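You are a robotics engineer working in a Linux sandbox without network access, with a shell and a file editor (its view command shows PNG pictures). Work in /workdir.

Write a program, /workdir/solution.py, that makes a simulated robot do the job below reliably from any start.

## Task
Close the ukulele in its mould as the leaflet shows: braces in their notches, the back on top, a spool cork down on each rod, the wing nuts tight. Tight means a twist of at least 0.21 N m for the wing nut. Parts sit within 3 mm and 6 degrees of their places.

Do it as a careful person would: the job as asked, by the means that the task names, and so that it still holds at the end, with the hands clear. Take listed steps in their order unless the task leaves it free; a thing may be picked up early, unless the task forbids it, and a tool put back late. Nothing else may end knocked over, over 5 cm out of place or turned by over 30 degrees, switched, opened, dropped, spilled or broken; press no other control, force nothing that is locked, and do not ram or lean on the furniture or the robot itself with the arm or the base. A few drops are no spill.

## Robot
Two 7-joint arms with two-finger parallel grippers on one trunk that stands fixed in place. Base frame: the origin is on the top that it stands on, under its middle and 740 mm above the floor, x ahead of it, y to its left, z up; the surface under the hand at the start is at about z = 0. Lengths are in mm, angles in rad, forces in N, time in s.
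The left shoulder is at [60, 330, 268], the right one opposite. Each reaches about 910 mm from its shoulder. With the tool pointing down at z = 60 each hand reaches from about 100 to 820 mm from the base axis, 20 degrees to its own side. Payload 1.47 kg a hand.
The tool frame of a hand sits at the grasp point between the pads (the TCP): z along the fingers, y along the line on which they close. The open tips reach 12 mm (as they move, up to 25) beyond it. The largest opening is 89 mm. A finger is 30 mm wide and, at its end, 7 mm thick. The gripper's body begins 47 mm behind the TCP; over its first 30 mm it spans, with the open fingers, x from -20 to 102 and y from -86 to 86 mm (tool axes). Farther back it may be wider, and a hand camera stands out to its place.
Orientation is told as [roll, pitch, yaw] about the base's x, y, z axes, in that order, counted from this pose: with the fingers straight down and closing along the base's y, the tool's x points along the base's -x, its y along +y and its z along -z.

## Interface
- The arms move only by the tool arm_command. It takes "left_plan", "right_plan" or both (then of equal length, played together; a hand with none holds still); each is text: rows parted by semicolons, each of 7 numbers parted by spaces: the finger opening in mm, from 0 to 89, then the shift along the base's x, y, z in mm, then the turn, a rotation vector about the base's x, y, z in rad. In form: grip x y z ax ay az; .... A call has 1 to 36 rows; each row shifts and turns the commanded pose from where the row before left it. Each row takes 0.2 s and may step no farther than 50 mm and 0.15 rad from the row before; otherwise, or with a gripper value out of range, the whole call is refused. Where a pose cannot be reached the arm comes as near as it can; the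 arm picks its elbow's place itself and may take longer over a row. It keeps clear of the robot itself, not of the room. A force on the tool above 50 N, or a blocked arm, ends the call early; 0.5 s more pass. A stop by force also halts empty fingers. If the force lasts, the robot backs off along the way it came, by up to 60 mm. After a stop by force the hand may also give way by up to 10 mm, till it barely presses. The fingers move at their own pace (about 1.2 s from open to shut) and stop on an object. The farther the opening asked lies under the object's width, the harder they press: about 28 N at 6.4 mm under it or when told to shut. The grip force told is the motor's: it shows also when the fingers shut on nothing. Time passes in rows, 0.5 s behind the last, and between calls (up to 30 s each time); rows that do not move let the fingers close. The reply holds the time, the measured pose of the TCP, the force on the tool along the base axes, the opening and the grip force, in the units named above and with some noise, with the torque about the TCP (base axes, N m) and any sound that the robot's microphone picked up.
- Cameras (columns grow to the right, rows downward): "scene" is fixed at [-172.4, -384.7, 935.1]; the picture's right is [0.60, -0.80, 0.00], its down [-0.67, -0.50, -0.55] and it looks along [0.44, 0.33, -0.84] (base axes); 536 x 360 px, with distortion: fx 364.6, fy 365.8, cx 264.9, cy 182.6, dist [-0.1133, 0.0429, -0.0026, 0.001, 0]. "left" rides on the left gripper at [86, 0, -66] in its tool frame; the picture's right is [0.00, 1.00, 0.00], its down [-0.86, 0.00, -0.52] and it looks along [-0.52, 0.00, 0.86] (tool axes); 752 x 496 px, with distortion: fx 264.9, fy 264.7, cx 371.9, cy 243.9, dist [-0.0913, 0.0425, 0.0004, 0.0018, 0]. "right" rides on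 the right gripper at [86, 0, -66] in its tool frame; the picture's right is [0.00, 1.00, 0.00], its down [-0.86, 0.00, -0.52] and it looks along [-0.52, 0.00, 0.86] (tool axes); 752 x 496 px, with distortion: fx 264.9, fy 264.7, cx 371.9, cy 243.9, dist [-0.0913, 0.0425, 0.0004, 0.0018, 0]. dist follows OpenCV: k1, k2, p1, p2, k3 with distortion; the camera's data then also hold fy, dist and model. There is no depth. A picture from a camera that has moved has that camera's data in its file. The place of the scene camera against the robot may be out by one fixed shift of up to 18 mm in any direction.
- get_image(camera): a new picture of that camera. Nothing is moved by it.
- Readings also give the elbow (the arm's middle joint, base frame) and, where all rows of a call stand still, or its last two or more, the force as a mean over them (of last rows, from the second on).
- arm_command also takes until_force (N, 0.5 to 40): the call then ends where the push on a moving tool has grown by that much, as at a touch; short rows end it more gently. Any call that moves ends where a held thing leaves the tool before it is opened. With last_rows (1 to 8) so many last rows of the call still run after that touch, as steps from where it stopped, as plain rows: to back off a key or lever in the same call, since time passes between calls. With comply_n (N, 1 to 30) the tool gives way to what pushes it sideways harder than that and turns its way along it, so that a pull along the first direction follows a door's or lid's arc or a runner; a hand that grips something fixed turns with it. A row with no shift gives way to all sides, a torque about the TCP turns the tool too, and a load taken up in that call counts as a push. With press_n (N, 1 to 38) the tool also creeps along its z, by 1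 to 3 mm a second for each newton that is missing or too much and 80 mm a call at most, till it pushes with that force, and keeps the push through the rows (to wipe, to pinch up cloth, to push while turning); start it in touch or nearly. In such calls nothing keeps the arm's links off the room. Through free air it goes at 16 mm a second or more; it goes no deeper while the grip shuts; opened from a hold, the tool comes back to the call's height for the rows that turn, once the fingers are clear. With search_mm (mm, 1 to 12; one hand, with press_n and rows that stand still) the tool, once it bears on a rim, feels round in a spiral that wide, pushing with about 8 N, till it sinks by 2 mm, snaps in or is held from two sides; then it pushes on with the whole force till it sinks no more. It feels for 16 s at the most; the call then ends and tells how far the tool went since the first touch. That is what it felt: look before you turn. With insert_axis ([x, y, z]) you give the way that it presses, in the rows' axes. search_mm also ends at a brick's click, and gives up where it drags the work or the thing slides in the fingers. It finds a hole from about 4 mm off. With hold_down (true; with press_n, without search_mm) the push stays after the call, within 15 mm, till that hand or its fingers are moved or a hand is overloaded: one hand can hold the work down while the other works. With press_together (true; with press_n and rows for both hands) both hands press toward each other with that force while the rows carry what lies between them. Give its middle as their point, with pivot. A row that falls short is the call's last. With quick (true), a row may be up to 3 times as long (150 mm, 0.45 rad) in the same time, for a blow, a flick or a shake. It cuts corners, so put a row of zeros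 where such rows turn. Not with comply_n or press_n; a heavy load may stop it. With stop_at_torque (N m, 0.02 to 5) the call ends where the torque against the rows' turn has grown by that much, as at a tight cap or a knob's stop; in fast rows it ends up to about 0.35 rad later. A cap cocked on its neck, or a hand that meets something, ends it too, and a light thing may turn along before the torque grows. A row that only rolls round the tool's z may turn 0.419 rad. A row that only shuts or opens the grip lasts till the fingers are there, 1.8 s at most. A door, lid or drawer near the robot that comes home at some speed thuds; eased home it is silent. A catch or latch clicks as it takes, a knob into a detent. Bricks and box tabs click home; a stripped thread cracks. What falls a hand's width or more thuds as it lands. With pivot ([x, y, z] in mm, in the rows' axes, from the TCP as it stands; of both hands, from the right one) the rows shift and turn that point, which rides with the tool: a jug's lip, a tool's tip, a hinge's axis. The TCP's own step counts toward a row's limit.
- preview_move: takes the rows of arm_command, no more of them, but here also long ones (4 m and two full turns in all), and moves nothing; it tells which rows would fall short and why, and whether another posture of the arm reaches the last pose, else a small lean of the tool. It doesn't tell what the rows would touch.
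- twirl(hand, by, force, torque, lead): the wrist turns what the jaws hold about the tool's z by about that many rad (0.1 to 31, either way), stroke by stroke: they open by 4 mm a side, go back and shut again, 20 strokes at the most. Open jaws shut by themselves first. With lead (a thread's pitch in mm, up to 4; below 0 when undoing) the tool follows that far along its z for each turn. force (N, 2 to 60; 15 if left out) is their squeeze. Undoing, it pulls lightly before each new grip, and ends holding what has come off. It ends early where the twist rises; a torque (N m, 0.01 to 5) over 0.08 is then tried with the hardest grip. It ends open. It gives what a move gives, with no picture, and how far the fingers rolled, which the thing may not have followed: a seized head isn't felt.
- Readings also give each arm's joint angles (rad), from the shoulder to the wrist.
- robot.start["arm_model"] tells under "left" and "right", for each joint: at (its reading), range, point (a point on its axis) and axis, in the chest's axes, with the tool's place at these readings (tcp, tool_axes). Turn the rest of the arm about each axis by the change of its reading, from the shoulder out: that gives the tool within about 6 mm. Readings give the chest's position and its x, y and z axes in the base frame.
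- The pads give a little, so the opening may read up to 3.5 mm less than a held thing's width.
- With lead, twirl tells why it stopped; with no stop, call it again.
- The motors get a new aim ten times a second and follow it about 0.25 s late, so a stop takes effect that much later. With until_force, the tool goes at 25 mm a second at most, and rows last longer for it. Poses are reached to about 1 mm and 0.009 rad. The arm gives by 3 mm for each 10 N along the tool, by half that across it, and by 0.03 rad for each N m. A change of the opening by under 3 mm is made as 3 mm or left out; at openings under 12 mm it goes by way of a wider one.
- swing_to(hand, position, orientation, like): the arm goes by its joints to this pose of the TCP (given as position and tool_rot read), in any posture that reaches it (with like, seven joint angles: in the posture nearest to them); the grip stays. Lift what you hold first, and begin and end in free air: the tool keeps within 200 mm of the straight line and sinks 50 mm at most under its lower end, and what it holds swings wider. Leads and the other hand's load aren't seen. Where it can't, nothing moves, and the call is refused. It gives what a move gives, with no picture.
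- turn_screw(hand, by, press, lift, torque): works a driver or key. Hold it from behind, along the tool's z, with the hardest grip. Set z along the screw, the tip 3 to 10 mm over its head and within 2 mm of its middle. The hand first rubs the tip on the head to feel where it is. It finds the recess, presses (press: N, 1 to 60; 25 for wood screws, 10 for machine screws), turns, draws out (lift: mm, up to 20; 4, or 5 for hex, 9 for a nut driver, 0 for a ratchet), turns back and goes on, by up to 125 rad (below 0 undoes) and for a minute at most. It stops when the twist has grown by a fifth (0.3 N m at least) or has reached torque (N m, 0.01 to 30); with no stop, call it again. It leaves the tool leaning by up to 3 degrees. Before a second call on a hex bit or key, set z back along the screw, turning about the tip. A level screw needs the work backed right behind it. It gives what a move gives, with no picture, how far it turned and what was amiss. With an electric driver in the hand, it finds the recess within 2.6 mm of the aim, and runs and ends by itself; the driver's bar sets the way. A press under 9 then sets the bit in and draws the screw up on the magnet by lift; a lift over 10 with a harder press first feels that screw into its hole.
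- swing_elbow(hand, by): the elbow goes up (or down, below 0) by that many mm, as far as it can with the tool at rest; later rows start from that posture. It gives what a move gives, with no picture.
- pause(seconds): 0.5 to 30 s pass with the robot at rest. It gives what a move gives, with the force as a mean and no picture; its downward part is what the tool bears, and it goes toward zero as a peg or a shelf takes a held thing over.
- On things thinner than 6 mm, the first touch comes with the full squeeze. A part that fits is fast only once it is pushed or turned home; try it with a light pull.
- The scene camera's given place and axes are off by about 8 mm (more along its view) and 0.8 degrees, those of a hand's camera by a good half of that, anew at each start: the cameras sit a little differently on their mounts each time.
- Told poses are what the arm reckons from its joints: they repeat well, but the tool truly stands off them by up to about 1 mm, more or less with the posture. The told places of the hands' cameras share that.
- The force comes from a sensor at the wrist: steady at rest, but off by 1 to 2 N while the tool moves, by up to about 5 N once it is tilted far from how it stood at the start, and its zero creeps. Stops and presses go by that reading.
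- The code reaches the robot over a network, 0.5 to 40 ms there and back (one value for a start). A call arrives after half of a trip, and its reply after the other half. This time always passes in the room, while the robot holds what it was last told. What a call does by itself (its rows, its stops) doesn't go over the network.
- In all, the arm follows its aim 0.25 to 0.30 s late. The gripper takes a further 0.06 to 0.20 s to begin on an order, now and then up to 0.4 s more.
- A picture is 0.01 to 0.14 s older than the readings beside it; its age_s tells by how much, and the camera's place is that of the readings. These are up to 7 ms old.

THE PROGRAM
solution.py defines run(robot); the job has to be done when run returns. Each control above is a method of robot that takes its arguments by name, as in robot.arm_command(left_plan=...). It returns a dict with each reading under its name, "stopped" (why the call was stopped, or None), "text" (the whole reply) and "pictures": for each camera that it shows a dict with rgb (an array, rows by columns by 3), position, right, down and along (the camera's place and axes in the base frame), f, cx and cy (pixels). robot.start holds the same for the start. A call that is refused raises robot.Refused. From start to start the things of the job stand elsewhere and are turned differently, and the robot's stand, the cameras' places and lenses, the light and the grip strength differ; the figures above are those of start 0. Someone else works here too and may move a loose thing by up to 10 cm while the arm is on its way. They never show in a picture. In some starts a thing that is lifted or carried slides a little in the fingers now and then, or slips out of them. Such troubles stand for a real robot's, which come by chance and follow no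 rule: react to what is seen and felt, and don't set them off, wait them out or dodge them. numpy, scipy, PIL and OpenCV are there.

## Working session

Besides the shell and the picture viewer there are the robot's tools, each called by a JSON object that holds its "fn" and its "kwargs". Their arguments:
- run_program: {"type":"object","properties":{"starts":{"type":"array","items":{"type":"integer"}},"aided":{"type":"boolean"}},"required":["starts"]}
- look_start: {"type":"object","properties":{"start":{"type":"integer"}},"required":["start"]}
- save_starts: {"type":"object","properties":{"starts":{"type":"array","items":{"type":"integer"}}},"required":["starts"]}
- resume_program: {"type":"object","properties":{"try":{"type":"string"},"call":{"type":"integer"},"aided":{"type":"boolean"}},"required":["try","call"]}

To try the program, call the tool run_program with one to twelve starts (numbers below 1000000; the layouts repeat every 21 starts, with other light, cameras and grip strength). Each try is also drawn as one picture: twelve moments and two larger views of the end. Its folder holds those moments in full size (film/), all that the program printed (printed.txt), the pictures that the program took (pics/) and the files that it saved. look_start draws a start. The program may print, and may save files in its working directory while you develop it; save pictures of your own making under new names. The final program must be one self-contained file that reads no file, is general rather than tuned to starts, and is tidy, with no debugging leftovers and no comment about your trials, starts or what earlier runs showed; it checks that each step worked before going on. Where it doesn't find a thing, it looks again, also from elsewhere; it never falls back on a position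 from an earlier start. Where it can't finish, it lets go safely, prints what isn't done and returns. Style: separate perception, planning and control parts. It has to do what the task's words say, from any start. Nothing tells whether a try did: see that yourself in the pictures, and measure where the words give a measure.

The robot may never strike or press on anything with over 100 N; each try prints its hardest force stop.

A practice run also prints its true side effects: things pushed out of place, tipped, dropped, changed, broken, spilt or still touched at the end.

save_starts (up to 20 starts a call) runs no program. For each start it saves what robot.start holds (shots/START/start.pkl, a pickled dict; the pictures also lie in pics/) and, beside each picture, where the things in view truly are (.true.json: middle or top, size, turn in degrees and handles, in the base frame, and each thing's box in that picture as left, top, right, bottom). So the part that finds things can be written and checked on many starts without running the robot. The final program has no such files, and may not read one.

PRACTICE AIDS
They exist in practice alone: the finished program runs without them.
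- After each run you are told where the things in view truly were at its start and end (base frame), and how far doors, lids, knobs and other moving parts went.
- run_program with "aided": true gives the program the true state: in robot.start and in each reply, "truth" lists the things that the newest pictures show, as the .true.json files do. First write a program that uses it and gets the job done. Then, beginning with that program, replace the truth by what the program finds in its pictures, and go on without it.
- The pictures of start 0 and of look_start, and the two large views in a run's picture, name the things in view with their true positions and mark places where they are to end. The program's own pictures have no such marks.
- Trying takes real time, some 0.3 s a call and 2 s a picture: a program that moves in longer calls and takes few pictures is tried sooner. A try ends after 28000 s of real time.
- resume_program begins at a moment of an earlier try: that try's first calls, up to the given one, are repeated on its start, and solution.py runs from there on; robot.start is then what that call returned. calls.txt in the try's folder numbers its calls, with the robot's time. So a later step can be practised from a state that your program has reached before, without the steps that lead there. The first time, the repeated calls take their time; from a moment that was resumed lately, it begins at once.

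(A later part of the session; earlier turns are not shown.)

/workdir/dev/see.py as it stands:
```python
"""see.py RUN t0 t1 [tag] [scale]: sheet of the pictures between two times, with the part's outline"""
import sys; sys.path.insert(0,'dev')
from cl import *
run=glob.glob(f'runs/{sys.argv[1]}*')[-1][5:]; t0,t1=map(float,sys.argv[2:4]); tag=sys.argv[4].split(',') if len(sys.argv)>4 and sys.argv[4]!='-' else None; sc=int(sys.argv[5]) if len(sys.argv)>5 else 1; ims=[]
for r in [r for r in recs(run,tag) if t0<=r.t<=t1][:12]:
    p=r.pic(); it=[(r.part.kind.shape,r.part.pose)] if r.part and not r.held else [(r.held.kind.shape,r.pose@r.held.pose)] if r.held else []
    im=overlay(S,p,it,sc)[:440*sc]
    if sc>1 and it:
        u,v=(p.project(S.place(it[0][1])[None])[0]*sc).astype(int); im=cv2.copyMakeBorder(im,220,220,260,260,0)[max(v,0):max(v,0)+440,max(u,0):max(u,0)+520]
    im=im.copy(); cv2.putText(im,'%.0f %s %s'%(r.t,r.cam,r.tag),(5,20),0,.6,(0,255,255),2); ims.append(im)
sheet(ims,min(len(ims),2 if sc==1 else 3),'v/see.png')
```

{"fn": "run_program", "kwargs": {"starts": [105,107,108,109,110,112,114,115,116], "aided": true}}

```text
start 105: the program ran to its end; ended at 1361 s after 828 calls; force stops 0; side effects: none; picture: runs/029_start105/film.png
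truly, at the start (base frame, mm): middle brace middle [67.0, -102.0, 7.0], turned 156.0 degrees; short brace middle [80.0, 180.0, 7.0], turned -18.0 degrees; long brace middle [105.0, 88.0, 9.0], turned 94.0 degrees; ukulele back middle [325.0, 328.0, 13.0], turned 176.0 degrees; clamp spool middle [330.0, -85.0, 9.0], turned -157.0 degrees; clamp spool middle [-17.0, -84.0, 9.0], turned -76.0 degrees; clamp spool middle [551.0, -240.0, 9.0], turned 87.0 degrees; clamp spool middle [248.0, -218.0, 9.0], turned -149.0 degrees; clamp spool middle [393.0, -136.0, 9.0], turned -100.0 degrees; wing nut middle [256.0, -139.0, 7.0], turned 50.0 degrees; wing nut middle [199.0, -119.0, 7.0], turned -173.0 degrees; wing nut middle [590.0, -121.0, 7.0], turned -38.0 degrees; wing nut middle [373.0, -206.0, 7.0], turned 66.0 degrees; rectifier valve middle [368.0, -289.0, 57.0], turned -90.0 degrees; power valve middle [283.0, -289.0, 49.0], turned -90.0 degrees; small valve middle [368.0, -343.0, 43.0], turned -90.0 degrees
truly, at the end (base frame, mm): ukulele back middle [308.0, 91.0, 83.0], turned -90.0 degrees; clamp spool middle [308.0, -40.0, 82.0], turned -114.0 degrees; clamp spool middle [398.0, 36.0, 82.0], turned -43.0 degrees; clamp spool middle [217.0, 35.0, 82.0], turned 58.0 degrees; clamp spool middle [236.0, 168.0, 82.0], turned 95.0 degrees; clamp spool middle [381.0, 169.0, 82.0], turned -150.0 degrees; wing nut middle [218.0, 35.0, 99.0], turned 124.0 degrees; wing nut middle [308.0, -40.0, 99.0], turned -50.0 degrees; wing nut middle [236.0, 168.0, 99.0], turned 152.0 degrees; wing nut middle [398.0, 35.0, 99.0], turned -55.0 degrees; wing nut middle [380.0, 168.0, 99.0], turned -143.0 degrees; rectifier valve middle [368.0, -289.0, 57.0], turned -90.0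 degrees; small valve middle [368.0, -343.0, 43.0], turned -90.0 degrees; power valve middle [283.0, -289.0, 49.0], turned -90.0 degrees; small valve middle [283.0, -343.0, 43.0], turned -90.0 degrees; amplifier leaflet middle [567.0, -560.0, 133.0], turned -90.0 degrees
[197] Trying again: no way for the right arm
regrip: 0.04 rad 0.46 Nm turned 1 | 0.04 rad 0.54 Nm turned 1 | 0.04 rad 0.52 Nm turned 2 | 0.04 rad 0.50 Nm turned 1 | 0.04 rad 0.51 Nm turned 2
[1360] The ukulele is closed and clamped.
real s 2212 cpu 90

start 107: the program ran to its end; ended at 1515 s after 910 calls; force stops 0; side effects: none; picture: runs/029_start107/film.png
truly, at the start (base frame, mm): middle brace middle [188.0, -74.0, 11.0], turned -33.0 degrees; short brace middle [176.0, 96.0, 11.0], turned 105.0 degrees; long brace middle [114.0, -179.0, 7.0], turned -174.0 degrees; ukulele back middle [360.0, 287.0, 13.0], turned -173.0 degrees; clamp spool middle [334.0, -184.0, 9.0], turned -26.0 degrees; clamp spool middle [409.0, -138.0, 9.0], turned 44.0 degrees; clamp spool middle [427.0, -234.0, 9.0], turned 164.0 degrees; clamp spool middle [643.0, -312.0, 9.0], turned 168.0 degrees; clamp spool middle [504.0, -235.0, 9.0], turned 106.0 degrees; wing nut middle [571.0, -325.0, 7.0], turned -25.0 degrees; wing nut middle [485.0, -38.0, 7.0], turned 118.0 degrees; wing nut middle [264.0, -194.0, 7.0], turned 142.0 degrees; wing nut middle [322.0, -127.0, 7.0], turned -23.0 degrees; wing nut middle [354.0, -254.0, 7.0], turned 71.0 degrees; rectifier valve middle [418.0, -339.0, 57.0], turned -90.0 degrees; power valve middle [333.0, -339.0, 49.0], turned -90.0 degrees
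truly, at the end (base frame, mm): ukulele back middle [358.0, 40.0, 83.0], turned -90.0 degrees; clamp spool middle [359.0, -90.0, 82.0], turned -84.0 degrees; clamp spool middle [430.0, 119.0, 82.0], turned 86.0 degrees; clamp spool middle [286.0, 117.0, 82.0], turned -98.0 degrees; clamp spool middle [449.0, -15.0, 82.0], turned 79.0 degrees; clamp spool middle [268.0, -15.0, 82.0], turned 110.0 degrees; wing nut middle [448.0, -15.0, 99.0], turned -81.0 degrees; wing nut middle [286.0, 118.0, 99.0], turned 9.0 degrees; wing nut middle [268.0, -15.0, 99.0], turned -57.0 degrees; wing nut middle [358.0, -90.0, 99.0], turned 128.0 degrees; wing nut middle [430.0, 118.0, 99.0], turned 38.0 degrees; rectifier valve middle [418.0, -339.0, 57.0], turned -90.0 degrees; small valve middle [418.0, -393.0, 43.0], turned -90.0 degrees; power valve middle [333.0, -339.0, 49.0], turned -90.0 degrees; small valve middle [333.0, -393.0, 43.0], turned -90.0 degrees; power valve middle [248.0, -339.0, 49.0], turned -90.0 degrees
regrip: 0.04 rad 0.52 Nm turned 1 | 0.04 rad 0.47 Nm turned 1 | 0.04 rad 0.53 Nm turned 1 | 0.04 rad 0.52 Nm turned 1 | 0.04 rad 0.54 Nm turned 1
[1515] The ukulele is closed and clamped.
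real s 2429 cpu 138

start 108: the program ran to its end; ended at 1440 s after 887 calls; force stops 0; side effects: none; picture: runs/029_start108/film.png
truly, at the start (base frame, mm): middle brace middle [109.0, 124.0, 7.0], turned 125.0 degrees; short brace middle [151.0, 206.0, 9.0], turned -104.0 degrees; long brace middle [115.0, -115.0, 9.0], turned 99.0 degrees; ukulele back middle [360.0, 320.0, 13.0], turned 176.0 degrees; clamp spool middle [529.0, -336.0, 9.0], turned -87.0 degrees; clamp spool middle [288.0, -193.0, 9.0], turned -7.0 degrees; clamp spool middle [424.0, -142.0, 9.0], turned -178.0 degrees; clamp spool middle [187.0, -260.0, 9.0], turned -52.0 degrees; clamp spool middle [605.0, -262.0, 9.0], turned -107.0 degrees; wing nut middle [476.0, -161.0, 7.0], turned -110.0 degrees; wing nut middle [271.0, -128.0, 7.0], turned 158.0 degrees; wing nut middle [347.0, -229.0, 7.0], turned -103.0 degrees; wing nut middle [507.0, -210.0, 7.0], turned -166.0 degrees; wing nut middle [459.0, -271.0, 7.0], turned -69.0 degrees; ukulele leaflet middle [617.0, 40.0, 133.0], turned -90.0 degrees; rectifier valve middle [418.0, -339.0, 57.0], turned -90.0 degrees
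truly, at the end (base frame, mm): ukulele back middle [359.0, 40.0, 83.0], turned -90.0 degrees; clamp spool middle [267.0, -15.0, 82.0], turned -173.0 degrees; clamp spool middle [286.0, 119.0, 82.0], turned 4.0 degrees; clamp spool middle [448.0, -15.0, 82.0], turned -72.0 degrees; clamp spool middle [430.0, 118.0, 82.0], turned -72.0 degrees; clamp spool middle [358.0, -91.0, 82.0], turned -54.0 degrees; wing nut middle [268.0, -15.0, 99.0], turned -177.0 degrees; wing nut middle [430.0, 118.0, 99.0], turned 40.0 degrees; wing nut middle [286.0, 118.0, 99.0], turned -176.0 degrees; wing nut middle [358.0, -90.0, 99.0], turned -177.0 degrees; wing nut middle [448.0, -15.0, 99.0], turned -144.0 degrees; rectifier valve middle [418.0, -339.0, 57.0], turned -90.0 degrees; small valve middle [418.0, -393.0, 43.0], turned -90.0 degrees; power valve middle [333.0, -339.0, 49.0], turned -90.0 degrees; small valve middle [333.0, -393.0, 43.0], turned -90.0 degrees; power valve middle [248.0, -339.0, 49.0], turned -90.0 degrees
[1112] Trying again: the wing nut has slipped out
[1152] Trying again: the left hand fell short: None
regrip: 0.04 rad 0.43 Nm turned 1 | 0.04 rad 0.43 Nm turned 1 | 0.04 rad 0.51 Nm turned 1 | 0.04 rad 0.57 Nm turned 1 | 0.04 rad 0.52 Nm turned 1
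[1440] The ukulele is closed and clamped.
real s 2314 cpu 130

start 109: the program ran to its end; ended at 1645 s after 969 calls; force stops 0; side effects: none; picture: runs/029_start109/film.png
truly, at the start (base frame, mm): middle brace middle [78.0, 85.0, 7.0], turned 161.0 degrees; short brace middle [311.0, -119.0, 7.0], turned -20.0 degrees; long brace middle [198.0, 25.0, 11.0], turned 0.0 degrees; ukulele back middle [352.0, 425.0, 13.0], turned -179.0 degrees; clamp spool middle [371.0, -67.0, 9.0], turned 26.0 degrees; clamp spool middle [145.0, 233.0, 9.0], turned 105.0 degrees; clamp spool middle [584.0, -138.0, 9.0], turned -149.0 degrees; clamp spool middle [449.0, -51.0, 9.0], turned -160.0 degrees; clamp spool middle [390.0, -161.0, 9.0], turned 101.0 degrees; wing nut middle [195.0, -149.0, 7.0], turned -42.0 degrees; wing nut middle [275.0, -33.0, 7.0], turned 123.0 degrees; wing nut middle [118.0, -237.0, 7.0], turned -60.0 degrees; wing nut middle [447.0, -136.0, 7.0], turned 99.0 degrees; wing nut middle [506.0, -112.0, 7.0], turned 153.0 degrees; ukulele leaflet middle [617.0, 140.0, 133.0], turned -90.0 degrees; rectifier valve middle [418.0, -239.0, 57.0], turned -90.0 degrees
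truly, at the end (base frame, mm): ukulele back middle [359.0, 140.0, 83.0], turned -90.0 degrees; clamp spool middle [430.0, 218.0, 82.0], turned -45.0 degrees; clamp spool middle [358.0, 10.0, 82.0], turned -148.0 degrees; clamp spool middle [448.0, 85.0, 82.0], turned -149.0 degrees; clamp spool middle [286.0, 218.0, 82.0], turned 106.0 degrees; clamp spool middle [267.0, 85.0, 82.0], turned 78.0 degrees; wing nut middle [430.0, 218.0, 99.0], turned 67.0 degrees; wing nut middle [358.0, 10.0, 99.0], turned -145.0 degrees; wing nut middle [448.0, 85.0, 99.0], turned -148.0 degrees; wing nut middle [268.0, 85.0, 99.0], turned 154.0 degrees; wing nut middle [286.0, 218.0, 99.0], turned 49.0 degrees; rectifier valve middle [418.0, -239.0, 57.0], turned -90.0 degrees; small valve middle [418.0, -293.0, 43.0], turned -90.0 degrees; small valve middle [333.0, -293.0, 43.0], turned -90.0 degrees; power valve middle [333.0, -239.0, 49.0], turned -90.0 degrees; amplifier leaflet middle [617.0, -510.0, 133.0], turned -90.0 degrees
[792] Trying again: the fingers missed the wing nut
[824] Trying again: the fingers missed the wing nut
[852] Trying again: the fingers missed the wing nut
[886] Trying again: the fingers missed the wing nut
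regrip: 0.04 rad 0.44 Nm turned 1 | 0.04 rad 0.39 Nm turned 2 | 0.04 rad 0.56 Nm turned 2 | 0.04 rad 0.54 Nm turned 1 | 0.04 rad 0.55 Nm turned 1
[1645] The ukulele is closed and clamped.
real s 2917 cpu 147

start 110: the program ran to its end; ended at 1509 s after 892 calls; force stops 0; side effects: none; picture: runs/029_start110/film.png
truly, at the start (base frame, mm): middle brace middle [309.0, 162.0, 7.0], turned 85.0 degrees; short brace middle [201.0, 652.0, 7.0], turned -5.0 degrees; long brace middle [118.0, 531.0, 7.0], turned 165.0 degrees; ukulele back middle [378.0, 608.0, 13.0], turned -180.0 degrees; clamp spool middle [515.0, 82.0, 9.0], turned 98.0 degrees; clamp spool middle [44.0, 177.0, 9.0], turned -151.0 degrees; clamp spool middle [485.0, 155.0, 9.0], turned -93.0 degrees; clamp spool middle [398.0, 30.0, 9.0], turned 35.0 degrees; clamp spool middle [582.0, -44.0, 9.0], turned 144.0 degrees; wing nut middle [219.0, 63.0, 7.0], turned 27.0 degrees; wing nut middle [433.0, 112.0, 7.0], turned 52.0 degrees; wing nut middle [123.0, 46.0, 7.0], turned 123.0 degrees; wing nut middle [488.0, 255.0, 7.0], turned 36.0 degrees; power valve middle [333.0, -39.0, 49.0], turned -90.0 degrees; power valve middle [248.0, -39.0, 49.0], turned -90.0 degrees; rectifier valve middle [418.0, -39.0, 57.0], turned -90.0 degrees
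truly, at the end (base frame, mm): ukulele back middle [358.0, 339.0, 83.0], turned -90.0 degrees; clamp spool middle [431.0, 418.0, 82.0], turned 73.0 degrees; clamp spool middle [267.0, 285.0, 82.0], turned 113.0 degrees; clamp spool middle [358.0, 210.0, 82.0], turned 0.0 degrees; clamp spool middle [285.0, 418.0, 82.0], turned -3.0 degrees; clamp spool middle [447.0, 286.0, 82.0], turned 15.0 degrees; wing nut middle [268.0, 285.0, 99.0], turned -178.0 degrees; wing nut middle [448.0, 285.0, 99.0], turned -152.0 degrees; wing nut middle [430.0, 418.0, 99.0], turned 98.0 degrees; wing nut middle [285.0, 418.0, 99.0], turned -116.0 degrees; wing nut middle [358.0, 210.0, 99.0], turned -170.0 degrees; amplifier leaflet middle [617.0, -310.0, 133.0], turned -90.0 degrees; rectifier valve middle [418.0, -39.0, 57.0], turned -90.0 degrees; power valve middle [333.0, -39.0, 49.0], turned -90.0 degrees; power valve middle [248.0, -39.0, 49.0], turned -90.0 degrees; small valve middle [418.0, -93.0, 43.0], turned -90.0 degrees
regrip: 0.04 rad 0.45 Nm turned 1 | 0.04 rad 0.39 Nm turned 1 | 0.04 rad 0.35 Nm turned 0 | 0.04 rad 0.44 Nm turned 1 | 0.04 rad 0.45 Nm turned 1
[1508] The ukulele is closed and clamped.
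real s 2509 cpu 120

start 112: the program ran to its end; ended at 1447 s after 858 calls; force stops 0; side effects: none; picture: runs/029_start112/film.png
truly, at the start (base frame, mm): middle brace middle [200.0, 161.0, 11.0], turned -49.0 degrees; short brace middle [426.0, 213.0, 7.0], turned -88.0 degrees; long brace middle [176.0, -257.0, 7.0], turned -6.0 degrees; ukulele back middle [373.0, 316.0, 13.0], turned -179.0 degrees; clamp spool middle [118.0, -219.0, 9.0], turned -148.0 degrees; clamp spool middle [515.0, -331.0, 9.0], turned 22.0 degrees; clamp spool middle [402.0, -134.0, 9.0], turned 101.0 degrees; clamp spool middle [424.0, -250.0, 9.0], turned 13.0 degrees; clamp spool middle [267.0, -245.0, 9.0], turned 118.0 degrees; wing nut middle [481.0, -184.0, 7.0], turned 25.0 degrees; wing nut middle [102.0, -6.0, 7.0], turned -109.0 degrees; wing nut middle [490.0, 60.0, 7.0], turned -164.0 degrees; wing nut middle [338.0, -185.0, 7.0], turned -145.0 degrees; wing nut middle [566.0, -269.0, 7.0], turned -61.0 degrees; ukulele leaflet middle [619.0, 24.0, 133.0], turned -89.0 degrees; rectifier valve middle [418.0, -339.0, 57.0], turned -90.0 degrees
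truly, at the end (base frame, mm): ukulele back middle [358.0, 40.0, 83.0], turned -90.0 degrees; clamp spool middle [430.0, 118.0, 82.0], turned 130.0 degrees; clamp spool middle [267.0, -15.0, 82.0], turned -134.0 degrees; clamp spool middle [448.0, -15.0, 82.0], turned 131.0 degrees; clamp spool middle [358.0, -90.0, 82.0], turned -32.0 degrees; clamp spool middle [285.0, 118.0, 82.0], turned 1.0 degrees; wing nut middle [358.0, -91.0, 99.0], turned -173.0 degrees; wing nut middle [430.0, 118.0, 99.0], turned 33.0 degrees; wing nut middle [448.0, -15.0, 99.0], turned 80.0 degrees; wing nut middle [268.0, -15.0, 99.0], turned -57.0 degrees; wing nut middle [286.0, 118.0, 99.0], turned 4.0 degrees; rectifier valve middle [418.0, -339.0, 57.0], turned -90.0 degrees; small valve middle [418.0, -393.0, 43.0], turned -90.0 degrees; power valve middle [333.0, -339.0, 49.0], turned -90.0 degrees; small valve middle [333.0, -393.0, 43.0], turned -90.0 degrees; power valve middle [248.0, -339.0, 49.0], turned -90.0 degrees
regrip: 0.04 rad 0.47 Nm turned 1 | 0.04 rad 0.46 Nm turned 1 | 0.04 rad 0.43 Nm turned 1 | 0.04 rad 0.47 Nm turned 1 | 0.04 rad 0.43 Nm turned 1
[1447] The ukulele is closed and clamped.
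real s 2396 cpu 109

start 114: the program ran to its end; ended at 2928 s after 1703 calls; force stops 0; side effects: none; picture: runs/029_start114/film.png
truly, at the start (base frame, mm): middle brace middle [126.0, 130.0, 7.0], turned 16.0 degrees; short brace middle [66.0, 154.0, 7.0], turned 12.0 degrees; long brace middle [53.0, -199.0, 7.0], turned 160.0 degrees; ukulele back middle [356.0, 332.0, 13.0], turned 179.0 degrees; clamp spool middle [88.0, -58.0, 9.0], turned 133.0 degrees; clamp spool middle [508.0, -331.0, 9.0], turned 119.0 degrees; clamp spool middle [365.0, -246.0, 9.0], turned 1.0 degrees; clamp spool middle [658.0, -232.0, 9.0], turned 156.0 degrees; clamp spool middle [549.0, -217.0, 9.0], turned -175.0 degrees; wing nut middle [221.0, -275.0, 7.0], turned -109.0 degrees; wing nut middle [226.0, -211.0, 7.0], turned -177.0 degrees; wing nut middle [267.0, -128.0, 7.0], turned 42.0 degrees; wing nut middle [132.0, -163.0, 7.0], turned 97.0 degrees; wing nut middle [466.0, -172.0, 7.0], turned -19.0 degrees; power valve middle [333.0, -339.0, 49.0], turned -90.0 degrees; rectifier valve middle [418.0, -339.0, 57.0], turned -90.0 degrees
truly, at the end (base frame, mm): ukulele back middle [358.0, 40.0, 83.0], turned -90.0 degrees; clamp spool middle [431.0, 117.0, 82.0], turned 104.0 degrees; clamp spool middle [448.0, -15.0, 82.0], turned 18.0 degrees; clamp spool middle [285.0, 118.0, 82.0], turned -172.0 degrees; clamp spool middle [268.0, -15.0, 82.0], turned -80.0 degrees; clamp spool middle [358.0, -91.0, 82.0], turned -117.0 degrees; wing nut middle [448.0, -15.0, 99.0], turned -170.0 degrees; wing nut middle [358.0, -90.0, 99.0], turned -55.0 degrees; wing nut middle [507.0, 259.0, 6.0], turned 89.0 degrees; wing nut middle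 [268.0, -15.0, 99.0], turned 124.0 degrees; wing nut middle [286.0, 118.0, 99.0], turned -171.0 degrees; rectifier valve middle [418.0, -339.0, 57.0], turned -90.0 degrees; ukulele leaflet middle [611.0, 70.0, 133.0], turned -90.0 degrees; power valve middle [333.0, -339.0, 49.0], turned -90.0 degrees; small valve middle [418.0, -393.0, 43.0], turned -90.0 degrees; valve block middle [333.0, -365.0, 10.0], turned -90.0 degrees
[248] Trying again: the long brace meets nothing at its place
[489] Trying again: the wing nut has slipped out
[1047] Trying again: the wing nut has slipped out
[1265] Trying again: the wing nut has slipped out
[1338] Trying again: no wing nut that can be taken is to be seen
[1401] Trying again: no wing nut that can be taken is to be seen
[1462] Trying again: no wing nut that can be taken is to be seen
[1519] Trying again: no wing nut that can be taken is to be seen
[1569] Trying again: no wing nut that can be taken is to be seen
[1633] Trying again: no wing nut that can be taken is to be seen
[1703] Trying again: no wing nut that can be taken is to be seen
[1771] Trying again: no wing nut that can be taken is to be seen
[1824] Trying again: no wing nut that can be taken is to be seen
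[1885] Trying again: no wing nut that can be taken is to be seen
[1946] Trying again: no wing nut that can be taken is to be seen
[1999] Trying again: no wing nut that can be taken is to be seen
[2056] Trying again: no wing nut that can be taken is to be seen
[2138] Trying again: no wing nut that can be taken is to be seen
[2200] Trying again: no wing nut that can be taken is to be seen
[2264] Trying again: no wing nut that can be taken is to be seen
[2325] Trying again: no wing nut that can be taken is to be seen
[2382] Trying again: no wing nut that can be taken is to be seen
[2435] Trying again: no wing nut that can be taken is to be seen
[2496] Trying again: no wing nut that can be taken is to be seen
[2567] Trying again: no wing nut that can be taken is to be seen
[2630] Trying again: no wing nut that can be taken is to be seen
[2685] Trying again: no wing nut that can be taken is to be seen
[2746] Trying again: no wing nut that can be taken is to be seen
[2809] Trying again: no wing nut that can be taken is to be seen
[2864] Trying again: no wing nut that can be taken is to be seen
[2923] Trying again: no wing nut that can be taken is to be seen
regrip: 
[2927] Giving up: no wing nut gets into its place
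[2927] Not in place: wing nut
real s 4899 cpu 223

start 115: the program ran to its end; ended at 1432 s after 866 calls; force stops 0; side effects: none; picture: runs/029_start115/film.png
truly, at the start (base frame, mm): middle brace middle [103.0, 186.0, 7.0], turned 138.0 degrees; long brace middle [121.0, 53.0, 7.0], turned -154.0 degrees; ukulele back middle [375.0, 421.0, 13.0], turned 175.0 degrees; clamp spool middle [54.0, -159.0, 9.0], turned -42.0 degrees; clamp spool middle [65.0, -88.0, 9.0], turned 59.0 degrees; clamp spool middle [341.0, -115.0, 9.0], turned 157.0 degrees; clamp spool middle [427.0, -69.0, 9.0], turned -43.0 degrees; clamp spool middle [679.0, -132.0, 9.0], turned 132.0 degrees; wing nut middle [276.0, -108.0, 7.0], turned 43.0 degrees; wing nut middle [271.0, -62.0, 7.0], turned 1.0 degrees; wing nut middle [167.0, -147.0, 7.0], turned 46.0 degrees; wing nut middle [420.0, -146.0, 7.0], turned 167.0 degrees; wing nut middle [339.0, -33.0, 7.0], turned 130.0 degrees; rectifier valve middle [418.0, -239.0, 57.0], turned -90.0 degrees; power valve middle [333.0, -239.0, 49.0], turned -90.0 degrees; power valve middle [248.0, -239.0, 49.0], turned -90.0 degrees
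truly, at the end (base frame, mm): ukulele back middle [359.0, 140.0, 83.0], turned -90.0 degrees; clamp spool middle [268.0, 86.0, 82.0], turned 10.0 degrees; clamp spool middle [285.0, 218.0, 82.0], turned 94.0 degrees; clamp spool middle [430.0, 218.0, 82.0], turned -34.0 degrees; clamp spool middle [359.0, 10.0, 82.0], turned 35.0 degrees; clamp spool middle [449.0, 85.0, 82.0], turned -150.0 degrees; wing nut middle [268.0, 85.0, 99.0], turned 153.0 degrees; wing nut middle [358.0, 10.0, 99.0], turned 93.0 degrees; wing nut middle [286.0, 218.0, 99.0], turned 63.0 degrees; wing nut middle [430.0, 218.0, 99.0], turned 63.0 degrees; wing nut middle [448.0, 85.0, 99.0], turned 125.0 degrees; rectifier valve middle [418.0, -239.0, 57.0], turned -90.0 degrees; small valve middle [418.0, -293.0, 43.0], turned -90.0 degrees; small valve middle [333.0, -293.0, 43.0], turned -90.0 degrees; power valve middle [333.0, -239.0, 49.0], turned -90.0 degrees; amplifier leaflet middle [617.0, -510.0, 133.0], turned -90.0 degrees
[407] Trying again: no way for the right arm
regrip: 0.04 rad 0.56 Nm turned 1 | 0.04 rad 0.47 Nm turned 1 | 0.04 rad 0.47 Nm turned 1 | 0.04 rad 0.54 Nm turned 1 | 0.04 rad 0.52 Nm turned 1
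[1432] The ukulele is closed and clamped.
real s 2430 cpu 102

start 116: the program ran to its end; ended at 1298 s after 792 calls; force stops 0; side effects: none; picture: runs/029_start116/film.png
truly, at the start (base frame, mm): middle brace middle [175.0, 153.0, 11.0], turned 88.0 degrees; short brace middle [92.0, 164.0, 7.0], turned -6.0 degrees; long brace middle [170.0, 11.0, 11.0], turned 0.0 degrees; ukulele back middle [365.0, 287.0, 13.0], turned 170.0 degrees; clamp spool middle [103.0, -226.0, 9.0], turned -43.0 degrees; clamp spool middle [229.0, -220.0, 9.0], turned 8.0 degrees; clamp spool middle [92.0, -39.0, 9.0], turned -10.0 degrees; clamp spool middle [546.0, -224.0, 9.0], turned 9.0 degrees; clamp spool middle [294.0, -166.0, 9.0], turned 67.0 degrees; wing nut middle [570.0, -297.0, 7.0], turned 130.0 degrees; wing nut middle [442.0, -212.0, 7.0], turned 59.0 degrees; wing nut middle [399.0, -210.0, 7.0], turned -89.0 degrees; wing nut middle [189.0, -161.0, 7.0], turned -171.0 degrees; wing nut middle [354.0, -172.0, 7.0], turned 161.0 degrees; rectifier valve middle [418.0, -339.0, 57.0], turned -90.0 degrees; power valve middle [333.0, -339.0, 49.0], turned -90.0 degrees
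truly, at the end (base frame, mm): ukulele back middle [358.0, 40.0, 83.0], turned -90.0 degrees; clamp spool middle [448.0, -16.0, 82.0], turned -177.0 degrees; clamp spool middle [268.0, -15.0, 82.0], turned 154.0 degrees; clamp spool middle [430.0, 118.0, 82.0], turned -31.0 degrees; clamp spool middle [358.0, -91.0, 82.0], turned -101.0 degrees; clamp spool middle [286.0, 118.0, 82.0], turned -127.0 degrees; wing nut middle [358.0, -90.0, 99.0], turned 6.0 degrees; wing nut middle [268.0, -15.0, 99.0], turned 5.0 degrees; wing nut middle [430.0, 118.0, 99.0], turned 35.0 degrees; wing nut middle [448.0, -15.0, 99.0], turned -87.0 degrees; wing nut middle [286.0, 118.0, 99.0], turned 6.0 degrees; rectifier valve middle [418.0, -339.0, 57.0], turned -90.0 degrees; small valve middle [418.0, -393.0, 43.0], turned -90.0 degrees; power valve middle [333.0, -339.0, 49.0], turned -90.0 degrees; small valve middle [333.0, -393.0, 43.0], turned -90.0 degrees; power valve middle [248.0, -339.0, 49.0], turned -90.0 degrees
regrip: 0.04 rad 0.52 Nm turned 1 | 0.04 rad 0.52 Nm turned 1 | 0.04 rad 0.54 Nm turned 1 | 0.04 rad 0.55 Nm turned 1 | 0.04 rad 0.51 Nm turned 1
[1297] The ukulele is closed and clamped.
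real s 2079 cpu 88
```

```bash
cd /workdir && export OMP_NUM_THREADS=1 OPENBLAS_NUM_THREADS=1; sort -k2 -n -r v/mem.txt | head -3; python3 dev/lg.py 029_start114 | grep -v "no wing nut that" | tr '\n' ';'; echo; python3 dev/lg.py 029_start114 1255 1266 | cut -c1-140; python3 dev/see.py 029_start114 1266 1300 - 1; cat dev/p5.py | cut -c1-250
```

```text
11:28:53 2859 1124 0.80 369944 python3.13 355548 python3.13 347340 python3.13
11:29:38 2850 1134 0.82 370256 python3.13 347696 python3.13 339936 python3.13
11:31:24 2847 1136 0.80 371020 python3.13 362816 python3.13 348844 python3.13
114 snap0 middle brace0 [126 129] r c1.5 seat;169 snap1 short brace0 [ 66 154] r c2.8 seat;193 snap2 long brace0 [  52 -201] l c4.2 seat;248   !! Trying again: the long brace meets nothing at its place;260 snap3 long brace0 [128  90] r c1.5 seat;276 snap4 long brace0 [128  83] r c1.3 seat;302 snap5 back0 [355 332] l c1.8 seat;328 snap6 spool0 [ 659 -233] r c2.1 seat;360 snap7 spool0 [ 549 -217] r c0.7 seat;381 snap8 spool0 [ 508 -332] r c1.5 seat;405 snap9 spool0 [ 366 -247] r c1.0 seat;430 snap10 spool0 [ 88 -59] l c2.4 seat;456 snap11 wing nut1 [ 227 -220] r c6.2 stand;478 snap12 wing nut0 [ 568 -270] r c0.7 seat;490   !! Trying again: the wing nut has slipped out;498 snap13 wing nut1 [ 124 -164] l c5.9 stand;530 snap14 wing nut0 [ 378 -220] r c0.7 seat;664 snap15 wing nut1 [ 469 -165] r c6.0 stand;692 snap16 wing nut0 [ 298 -220] l c1.0 seat;822 snap17 wing nut4 [ 552 -263] r c6.1 stand;847 snap18 wing nut0 [ 338 -210] r c1.2 seat;984 snap19 wing nut1 [ 229 -278] l c9.6 stand;1026 snap20 wing nut0 [318 300] r c1.6 seat;1047   !! Trying again: the wing nut has slipped out;1061 snap21 wing nut0 [320 299] l c1.6 seat;1192 snap22 wing nut1 [ 261 -121] l c14.8 carry;1218 snap23 wing nut2 [352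 313] l c8.3 stand;1226 snap24 wing nut4 [354 315] l c7.2 stand;1252 snap25 wing nut0 [428 260] l c1.3 seat;1265   !! Trying again: the wing nut has slipped out;2928   !! Giving up: no wing nut gets into its place;2928   !! Not in place: wing nut;
1256.9 l swi  -> [428.9 259.4 124.8] y-1.57 o22.4 F[-0.5 -0.6  0.5] Tz0.02 
   look come_down 744
1258.0 l arm 2 g22 d[  0.   0. -48.] a0.00  -> [428.2 260.   77.2] y-1.57 o22.4 F[-0.5 -0.4  0.4] Tz0.02 
   look come_down 746
1262.1 l arm 9 g22 d[ -1.9  -0.4 -42.1] a0.03 until=4 -> [426.6 259.5  35.1] y-1.55 o22.4 F[-0.4 -0.3  0.2] Tz0.03 
1263.4 l arm 1 g0 d[0. 0. 0.] a0.00  -> [426.7 259.4  35.1] y-1.55 o2.7 F[-0.3 -0.4  0.4] Tz0.01 
1265.3 l arm 4 g0 d[ 0.  0. 90.] a0.00  -> [426.2 259.1 124.9] y-1.55 o0.0 F[-0.4 -0.4  0.3] Tz0.02  the held thing left the tool; the comma
1265   !! Trying again: the wing nut has slipped out
"""plan from a snapshot: p5.py RUN K"""
import sys; sys.path.insert(0,'dev')
from p1 import *
import zlib
L=pickle.load(open(f'runs/{sys.argv[1]}/log.pkl','rb')); s=[l[1]['snap'] for l in L if l[0]=='note' and l[1].get('tag')=='snap'][int(sys.argv[2])]
rob=F(0); rob.start=s['start']; job=S.Job(rob); rig=job.rig; rig.hands[0].readings.update(s['readings']); rig.mould=s['mould']
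c,m=pickle.loads(zlib.decompress(s['maps'])); rig.bench.carved,rig.bench.mat_views=c,m.astype(np.uint8)
rig.parts=[S.Part(KINDS[k],T,r,b) for k,T,r,b in s['parts']]
for p in rig.parts:
    if p.kind is S.BRACE_REST: p.pose=S.Floor().level_spot(p.pose)
    if p.kind in S.BRACES: p.pose=p.pose@S.turn(S.X,-np.arcsin(p.spot[2,1]))
for step,ii in zip(job.steps,s['seats']):
    for seat,(i,seat.done) in zip(step,ii): seat.part=None if i is None else rig.parts[i]
rig.update_space(); seats=[[x for x in st if not x.done] for st in job.steps if not all(x.done for x in st)][0]
parts=job.loose_parts(seats); print([(p.kind.name,S.place(p.pose).round(1),p.rest,round(np.degrees(S.heading(p.spot)),1)) for p in parts+[p for p in rig.parts if p.kind is S.BRACE_REST]])
t=time.time(); PL=job.planner(seats); m=PL.best_move(parts); print(m and describe(m),round(time.time()-t))
```

View /workdir/v/see.png

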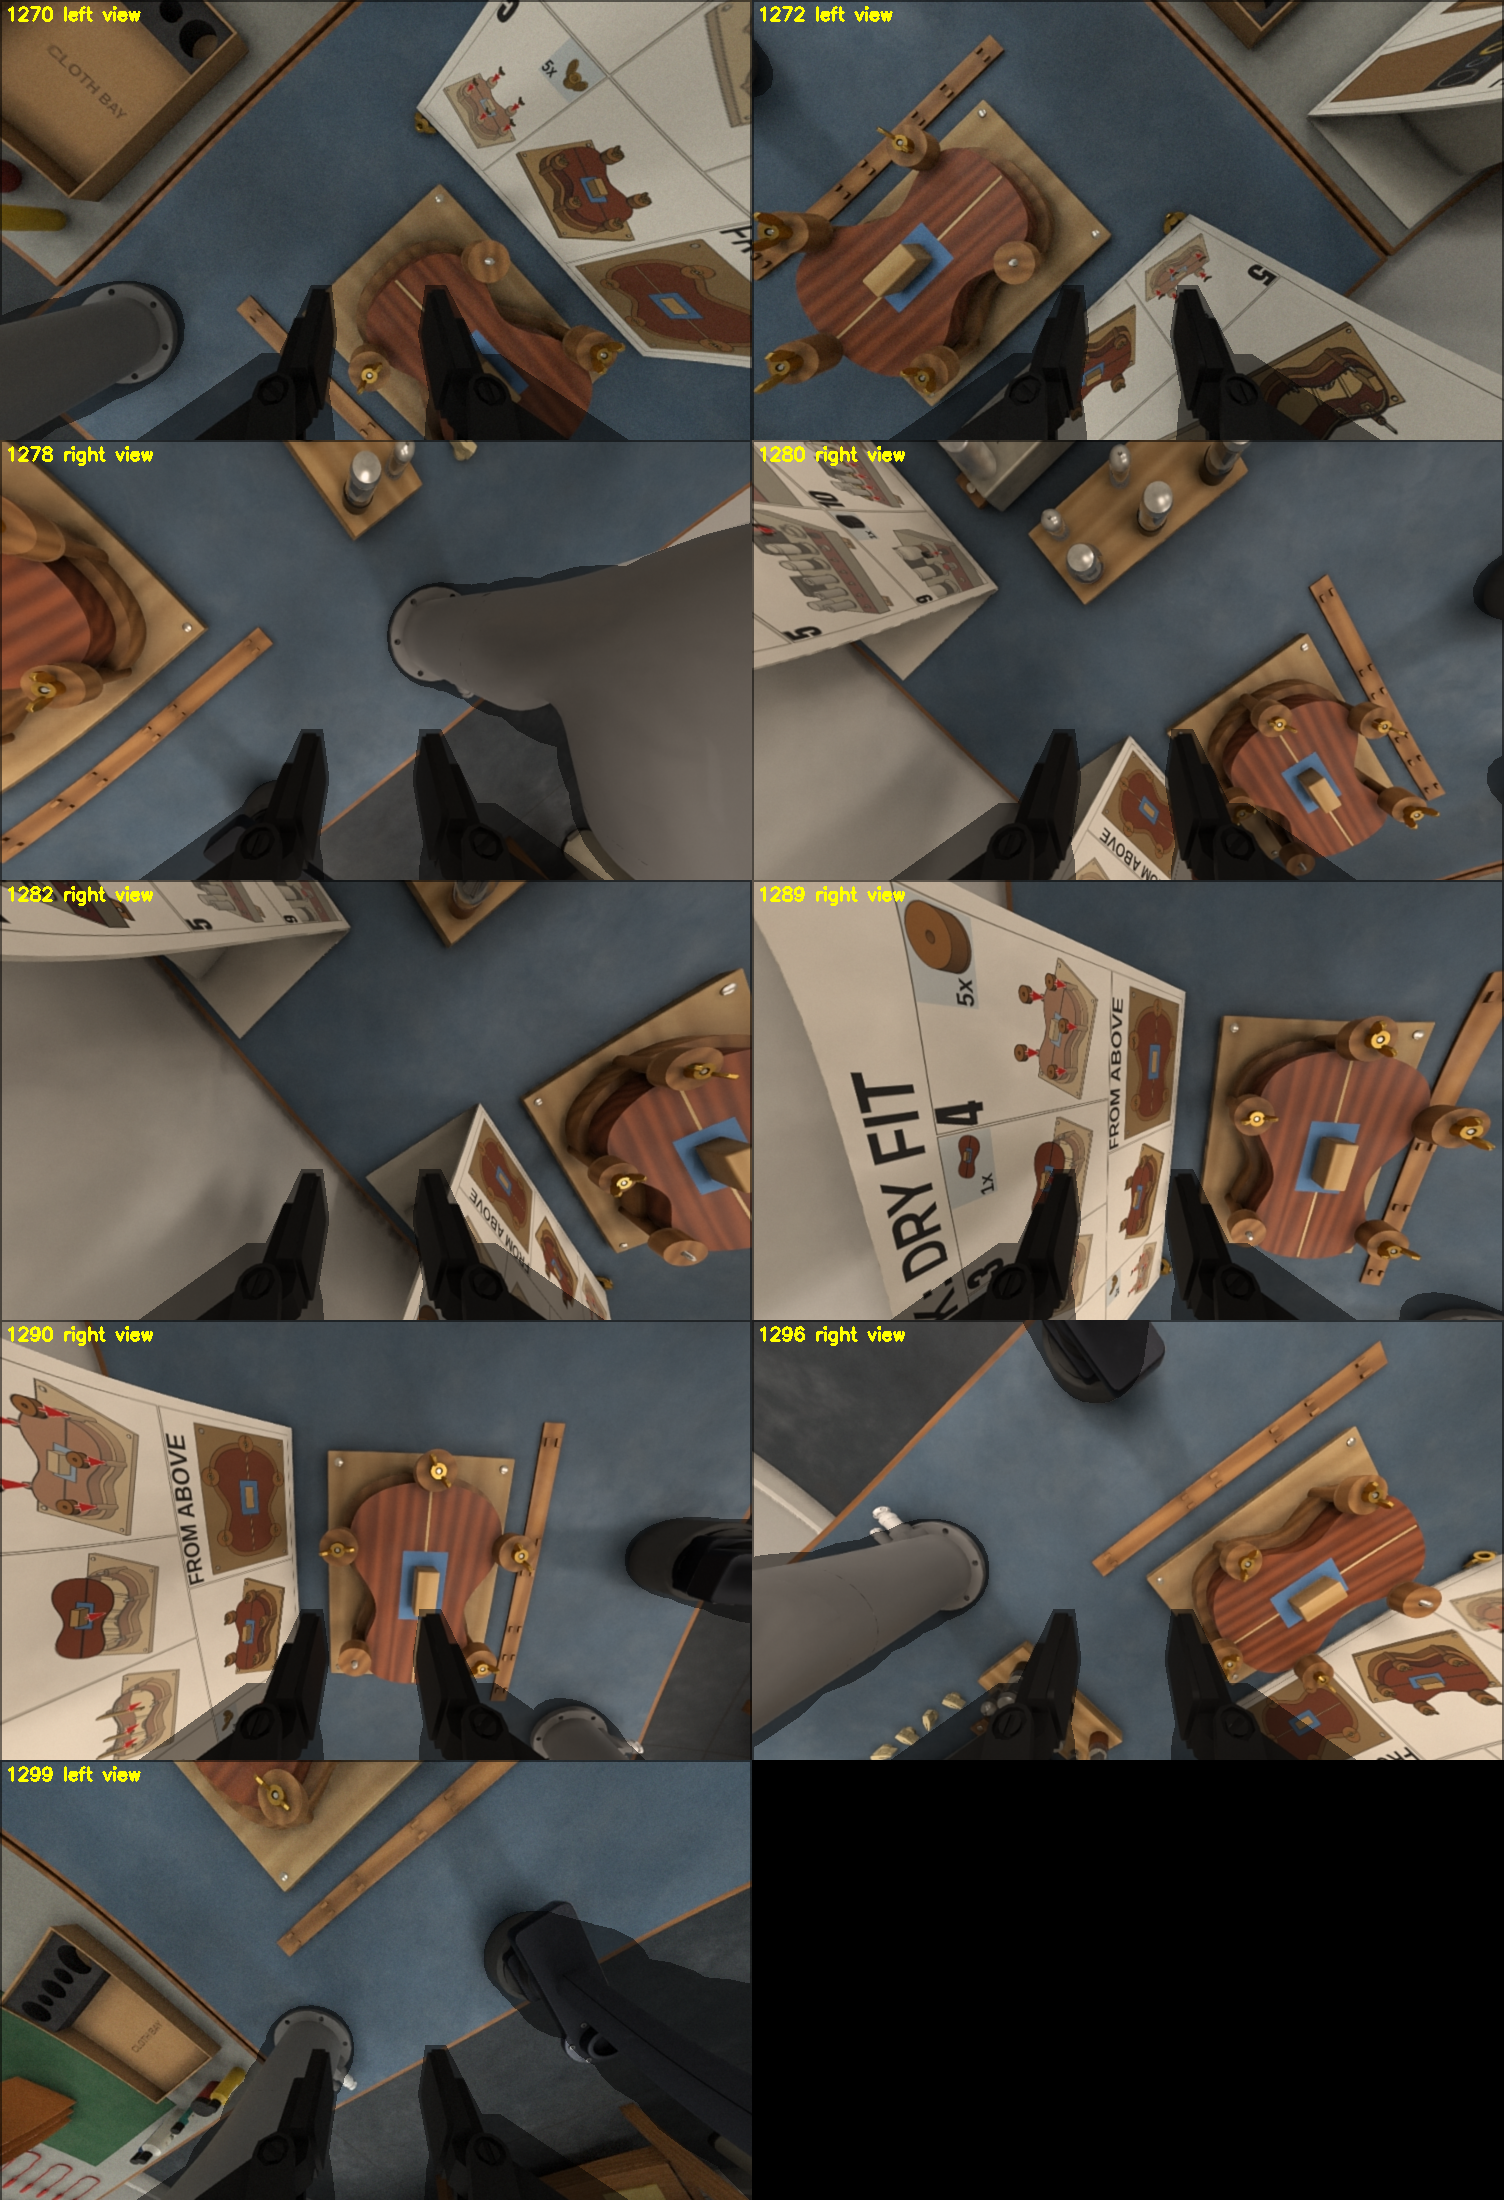

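```bash
cd /workdir && export OMP_NUM_THREADS=1 OPENBLAS_NUM_THREADS=1 && python3 dev/p5.py 029_start114 26; python3 dev/p5.py 029_start114 40; cat src/55_bench.py; python3 dev/lg.py 029_start114 225 249 | cut -c1-150
```

```text
[('wing nut', array([680.3, 174.6,   0. ]), 0, np.float64(72.8)), ('brace rest', array([198.2,  47.3,   0. ]), 0, np.float64(90.1))]
None 0
[('wing nut', array([680.3, 174.6,   0. ]), 0, np.float64(72.8)), ('brace rest', array([198.2,  47.3,   0. ]), 0, np.float64(90.1))]
None 0
# ======================================================================================
# Perception: the bench
# ======================================================================================

LEVELS = np.array([5, 9, 15, 20, 28, 38, 50, 62, 73, 84, 92, 98, 106, 114, 123, 132, 143, 155, 167, 180, 205, 235, 275,
                   2000], np.float32)
TALLEST, WALL = LEVELS[-2:]


class Bench:
    """A map of how high things may stand. Each line of sight that ends on the mat proves its way free."""

    def __init__(self, shoulders, robot_balls):
        self.grid = Grid((-250, -900), (900, 1100), 2.5)
        self.carved = np.full(self.grid.shape, TALLEST)
        self.mat_views = np.zeros(self.grid.shape, np.uint8)
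        self.robot_room = np.concatenate([circle(ball[3] + 30, count=8) + ball[:3] for ball in robot_balls]
                                         + [corners((0, 520), (-450, 450), (0,))])
        for middle, radius, height in ([(s, 230, 155) for s in shoulders] + [(s, 85, 0) for s in shoulders]
                                       + [(CAMERA_POST[0], 65, 0)]):
            self.lower(circle(radius) + middle[:3], height)

    def cells(self, points):
        return (np.asarray(points)[:, 1::-1] - self.grid.low[::-1]) / self.grid.step

    def mask(self, polygon, margin=0.0):
        mask = np.zeros(self.grid.shape, np.uint8)
        cv2.fillPoly(mask, [np.rint(self.cells(polygon) * 16).astype(np.int32)], 1, shift=4)
        size = 2 * round(margin / self.grid.step) + 1
        return cv2.dilate(mask, cv2.getStructuringElement(cv2.MORPH_ELLIPSE, (size, size))) > 0

    def lower(self, polygon, height):
        mask = self.mask(polygon)
        self.carved[mask] = np.minimum(self.carved[mask], height)

    def carve(self, picture):
        ground = picture.sample(picture.mat, picture.project(self.grid.at(0)), cv2.BORDER_CONSTANT)
        self.mat_views = cv2.add(self.mat_views, self.clear_sight(place(picture.pose), ground))

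    def clear_sight(self, eye, ground):
        """Lowers the map to the lines of sight from an eye to the cells where it sees the ground."""
        ground = cv2.erode(ground * (norm(self.grid.xy - eye[:2]) < 1.8 * eye[2]), np.ones((2, 2), np.uint8))
        foot = self.cells(eye[None])[0]
        for z in np.r_[0, LEVELS[LEVELS < min(eye[2] - 40, TALLEST)]]:
            scale = 1 - z / eye[2]
            free = cv2.warpAffine(ground * 255, np.c_[scale * np.eye(2), (1 - scale) * foot], ground.shape[::-1])
            self.carved[(free > 200) & (self.carved > z)] = z
        return ground

    def mat_outline(self):
        seen = cv2.morphologyEx((self.mat_views > 0).astype(np.uint8), cv2.MORPH_OPEN, np.ones((3, 3), np.uint8))
        _, labels, stats, _ = cv2.connectedComponentsWithStats(seen)
        areas = stats[1:, cv2.CC_STAT_AREA]
        large = np.r_[False, areas > 0.1 * areas.max(initial=0)][labels]
        return convex_outline(np.vstack([self.grid.at(0)[large], circle(10)]))

    def take_out(self, part, pictures):
        """Clears a part's own lump from the map; from now on its model stands for it."""
        for polygon, _ in footprints(part):
            mask = self.mask(polygon, 5)
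            self.carved[mask] = 0
            for picture in pictures if part.kind is BACK else ():
                flat = mask & (picture.likeness(BACK.colour, self.grid.at(0))[0] > 0.5)
                self.clear_sight(place(picture.pose), flat.astype(np.uint8))

    def lean_leaflet_back(self, heights, mould):
        """The leaflet behind the mould leans away from its foot, farther than sight lines to the mat can prove."""
        behind = self.mask(convex_outline(carry(mould, LEAFLET_GROUND)))
        rise = LEAFLET_SLOPE * self.grid.xy[..., 0]
        foot = np.where(behind, cv2.dilate(heights, np.ones((1, 7), np.uint8)) - rise, np.inf)
        heights[behind] = np.minimum(heights, np.minimum.accumulate(foot, 0) + rise)[behind]

    def heights(self, mould, parts):
        """The map with the walls, the mould and the given parts in it.

        The bench stands against walls ahead and on the right; it is open behind and adjoins another on the left."""
        mat = self.mat_outline()
        heights = self.carved.copy()
        if mould is not None:
            heights[self.mask(convex_outline(carry(mould, BOARD)), 5)] = 0
        heights = cv2.morphologyEx(heights, cv2.MORPH_OPEN, np.ones((3, 3), np.uint8))
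        if mould is not None:
            self.lean_leaflet_back(heights, mould)
        heights[self.grid.xy[..., 0] < mat[:, 0].min() + 10] = 0
        room = convex_outline(np.vstack([mat, mat - 500 * X, mat + 420 * Y, self.robot_room]))
        heights[~self.mask(room)] = WALL
        stamps = [stamp for part in parts for stamp in footprints(part)]
        if mould is not None:
            heights[self.mask(convex_outline(carry(mould, BOARD * (0.99, 0.993, 1))))] = BOARD_TOP
            heights[self.mask(carry(mould, body_line(3, 0)))] = RIM
            heights[self.mask(carry(mould, body_line(-11, 0)))] = BODY_FLOOR
            stamps += [(carry(mould, solid), top) for solid, top in MOULD_FITTINGS]
        for polygon, top in stamps:
            mask = self.mask(polygon)
            heights[mask] = np.maximum(heights[mask], top)
        return heights


def convex_outline(points):
    return points[cv2.convexHull(points[:, :2].astype(np.float32), returnPoints=False)[:, 0]]


def footprints(part):
    """Outlines from above, each with its height, that cover a part."""
    shape = part.kind.shape
    outlines = [convex_outline(carry(part.pose, solid)) for solid in shape.solids + shape.covers]
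    outlines += [carry(part.pose, line) for line, _ in shape.lines if not shape.solids]
    tops = [carry(part.pose, points)[:, 2].max() for points in shape.solids + shape.covers + [l for l, _ in shape.lines]]
    return list(zip(outlines, tops))


227.4 l swi  -> [369.3 -19.7 176.2] y3.14 o6.8 F[ 0.1 -0.6  0. ] Tz-0.01 
228.3 l arm 2 g0 d[  0.2  -0.  -52.5] a0.00  -> [369.6 -19.8 123.9] y3.14 o6.8 F[-0.1 -0.4  0.5] Tz0.01 
   look come_over_seat 121
230.9 l arm 18 g0 d[  0.   0. -43.] a0.00 until=3.5 -> [370.9 -20.4 105.9] y3.14 o7.2 F[ 2.2 -0.4  0.6] Tz0.01  the force on the tool changed by as mu
231.7 l arm 1 g0 d[0. 0. 4.] a0.00  -> [369.6 -20.3 109.5] y3.14 o7.2 F[ 1.  -0.6  0.1] Tz0.02 
233.3 l arm 13 g0 d[  0.9   0.  -28.8] a0.00 until=3.5 -> [371.6 -20.4 104.4] y3.14 o6.8 F[ 2.8 -0.2 -0.1] Tz0.00  the force on the tool changed by as
234.1 l arm 1 g0 d[0.2 0.  4.1] a0.00  -> [370.2 -20.5 108.8] y3.14 o6.8 F[ 0.9 -0.5  0.2] Tz0.00 
235.3 l arm 12 g0 d[ -1.8  -0.  -27.3] a0.00 until=3.5 -> [370.5 -20.  107.1] y3.14 o6.8 F[ 2.4 -0.5  0.4] Tz-0.02  the force on the tool changed by a
236.1 l arm 1 g0 d[-1.4 -0.   4. ] a0.00  -> [368.8 -20.  111.1] y-3.14 o6.8 F[ 3.9 -0.6  0.5] Tz-0.01 
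237.7 l arm 13 g0 d[  2.7   0.  -30. ] a0.00 until=3.5 -> [371.  -20.5 105.9] y3.14 o6.8 F[ 2.3 -0.4  1.1] Tz-0.03  the force on the tool changed by a
238.6 l arm 1 g0 d[1.1 0.  4.2] a0.00  -> [370.7 -19.8 109.7] y3.14 o7.2 F[ 0.1 -1.1  0. ] Tz0.02 
240.0 l arm 13 g0 d[ -3.6  -0.  -28.8] a0.00 until=3.5 -> [370.6 -20.  106.6] y3.14 o6.8 F[ 1.  -0.4 -0.1] Tz0.00  the force on the tool changed by as
240.7 l arm 1 g0 d[-2.2 -0.   3.8] a0.00  -> [369.  -19.9 111.6] y3.14 o6.8 F[ 2.8 -0.2  0. ] Tz-0.01 
242.1 l arm 13 g0 d[  1.8   0.8 -29.5] a0.00 until=3.5 -> [370.  -20.1 108.7] y3.14 o6.8 F[ 2.3 -0.2  0.6] Tz-0.02  the force on the tool changed by a
242.8 l arm 1 g0 d[1.3 0.6 4.3] a0.00  -> [368.7 -19.6 112.5] y3.14 o7.2 F[ 0.4 -1.  -0.1] Tz0.04 
244.5 l arm 14 g0 d[  0.   -1.6 -31.6] a0.00 until=3.5 -> [370.3 -20.4 106.7] y3.14 o6.8 F[ 2.6 -0.6  0.4] Tz-0.02  the force on the tool changed by a
245.3 l arm 1 g0 d[ 0.  -0.7  4. ] a0.00  -> [369.8 -20.8 109.4] y3.14 o6.8 F[ 1.8  0.4 -0.3] Tz-0.08 
248.4 l arm 13 g0 d[  2.7   0.8 -29.6] a0.00 until=3.5 -> [372.3 -20.4  80.4] y3.14 o6.8 F[ 0.4 -0.3  0.3] Tz0.00 
248   !! Trying again: the long brace meets nothing at its place
```

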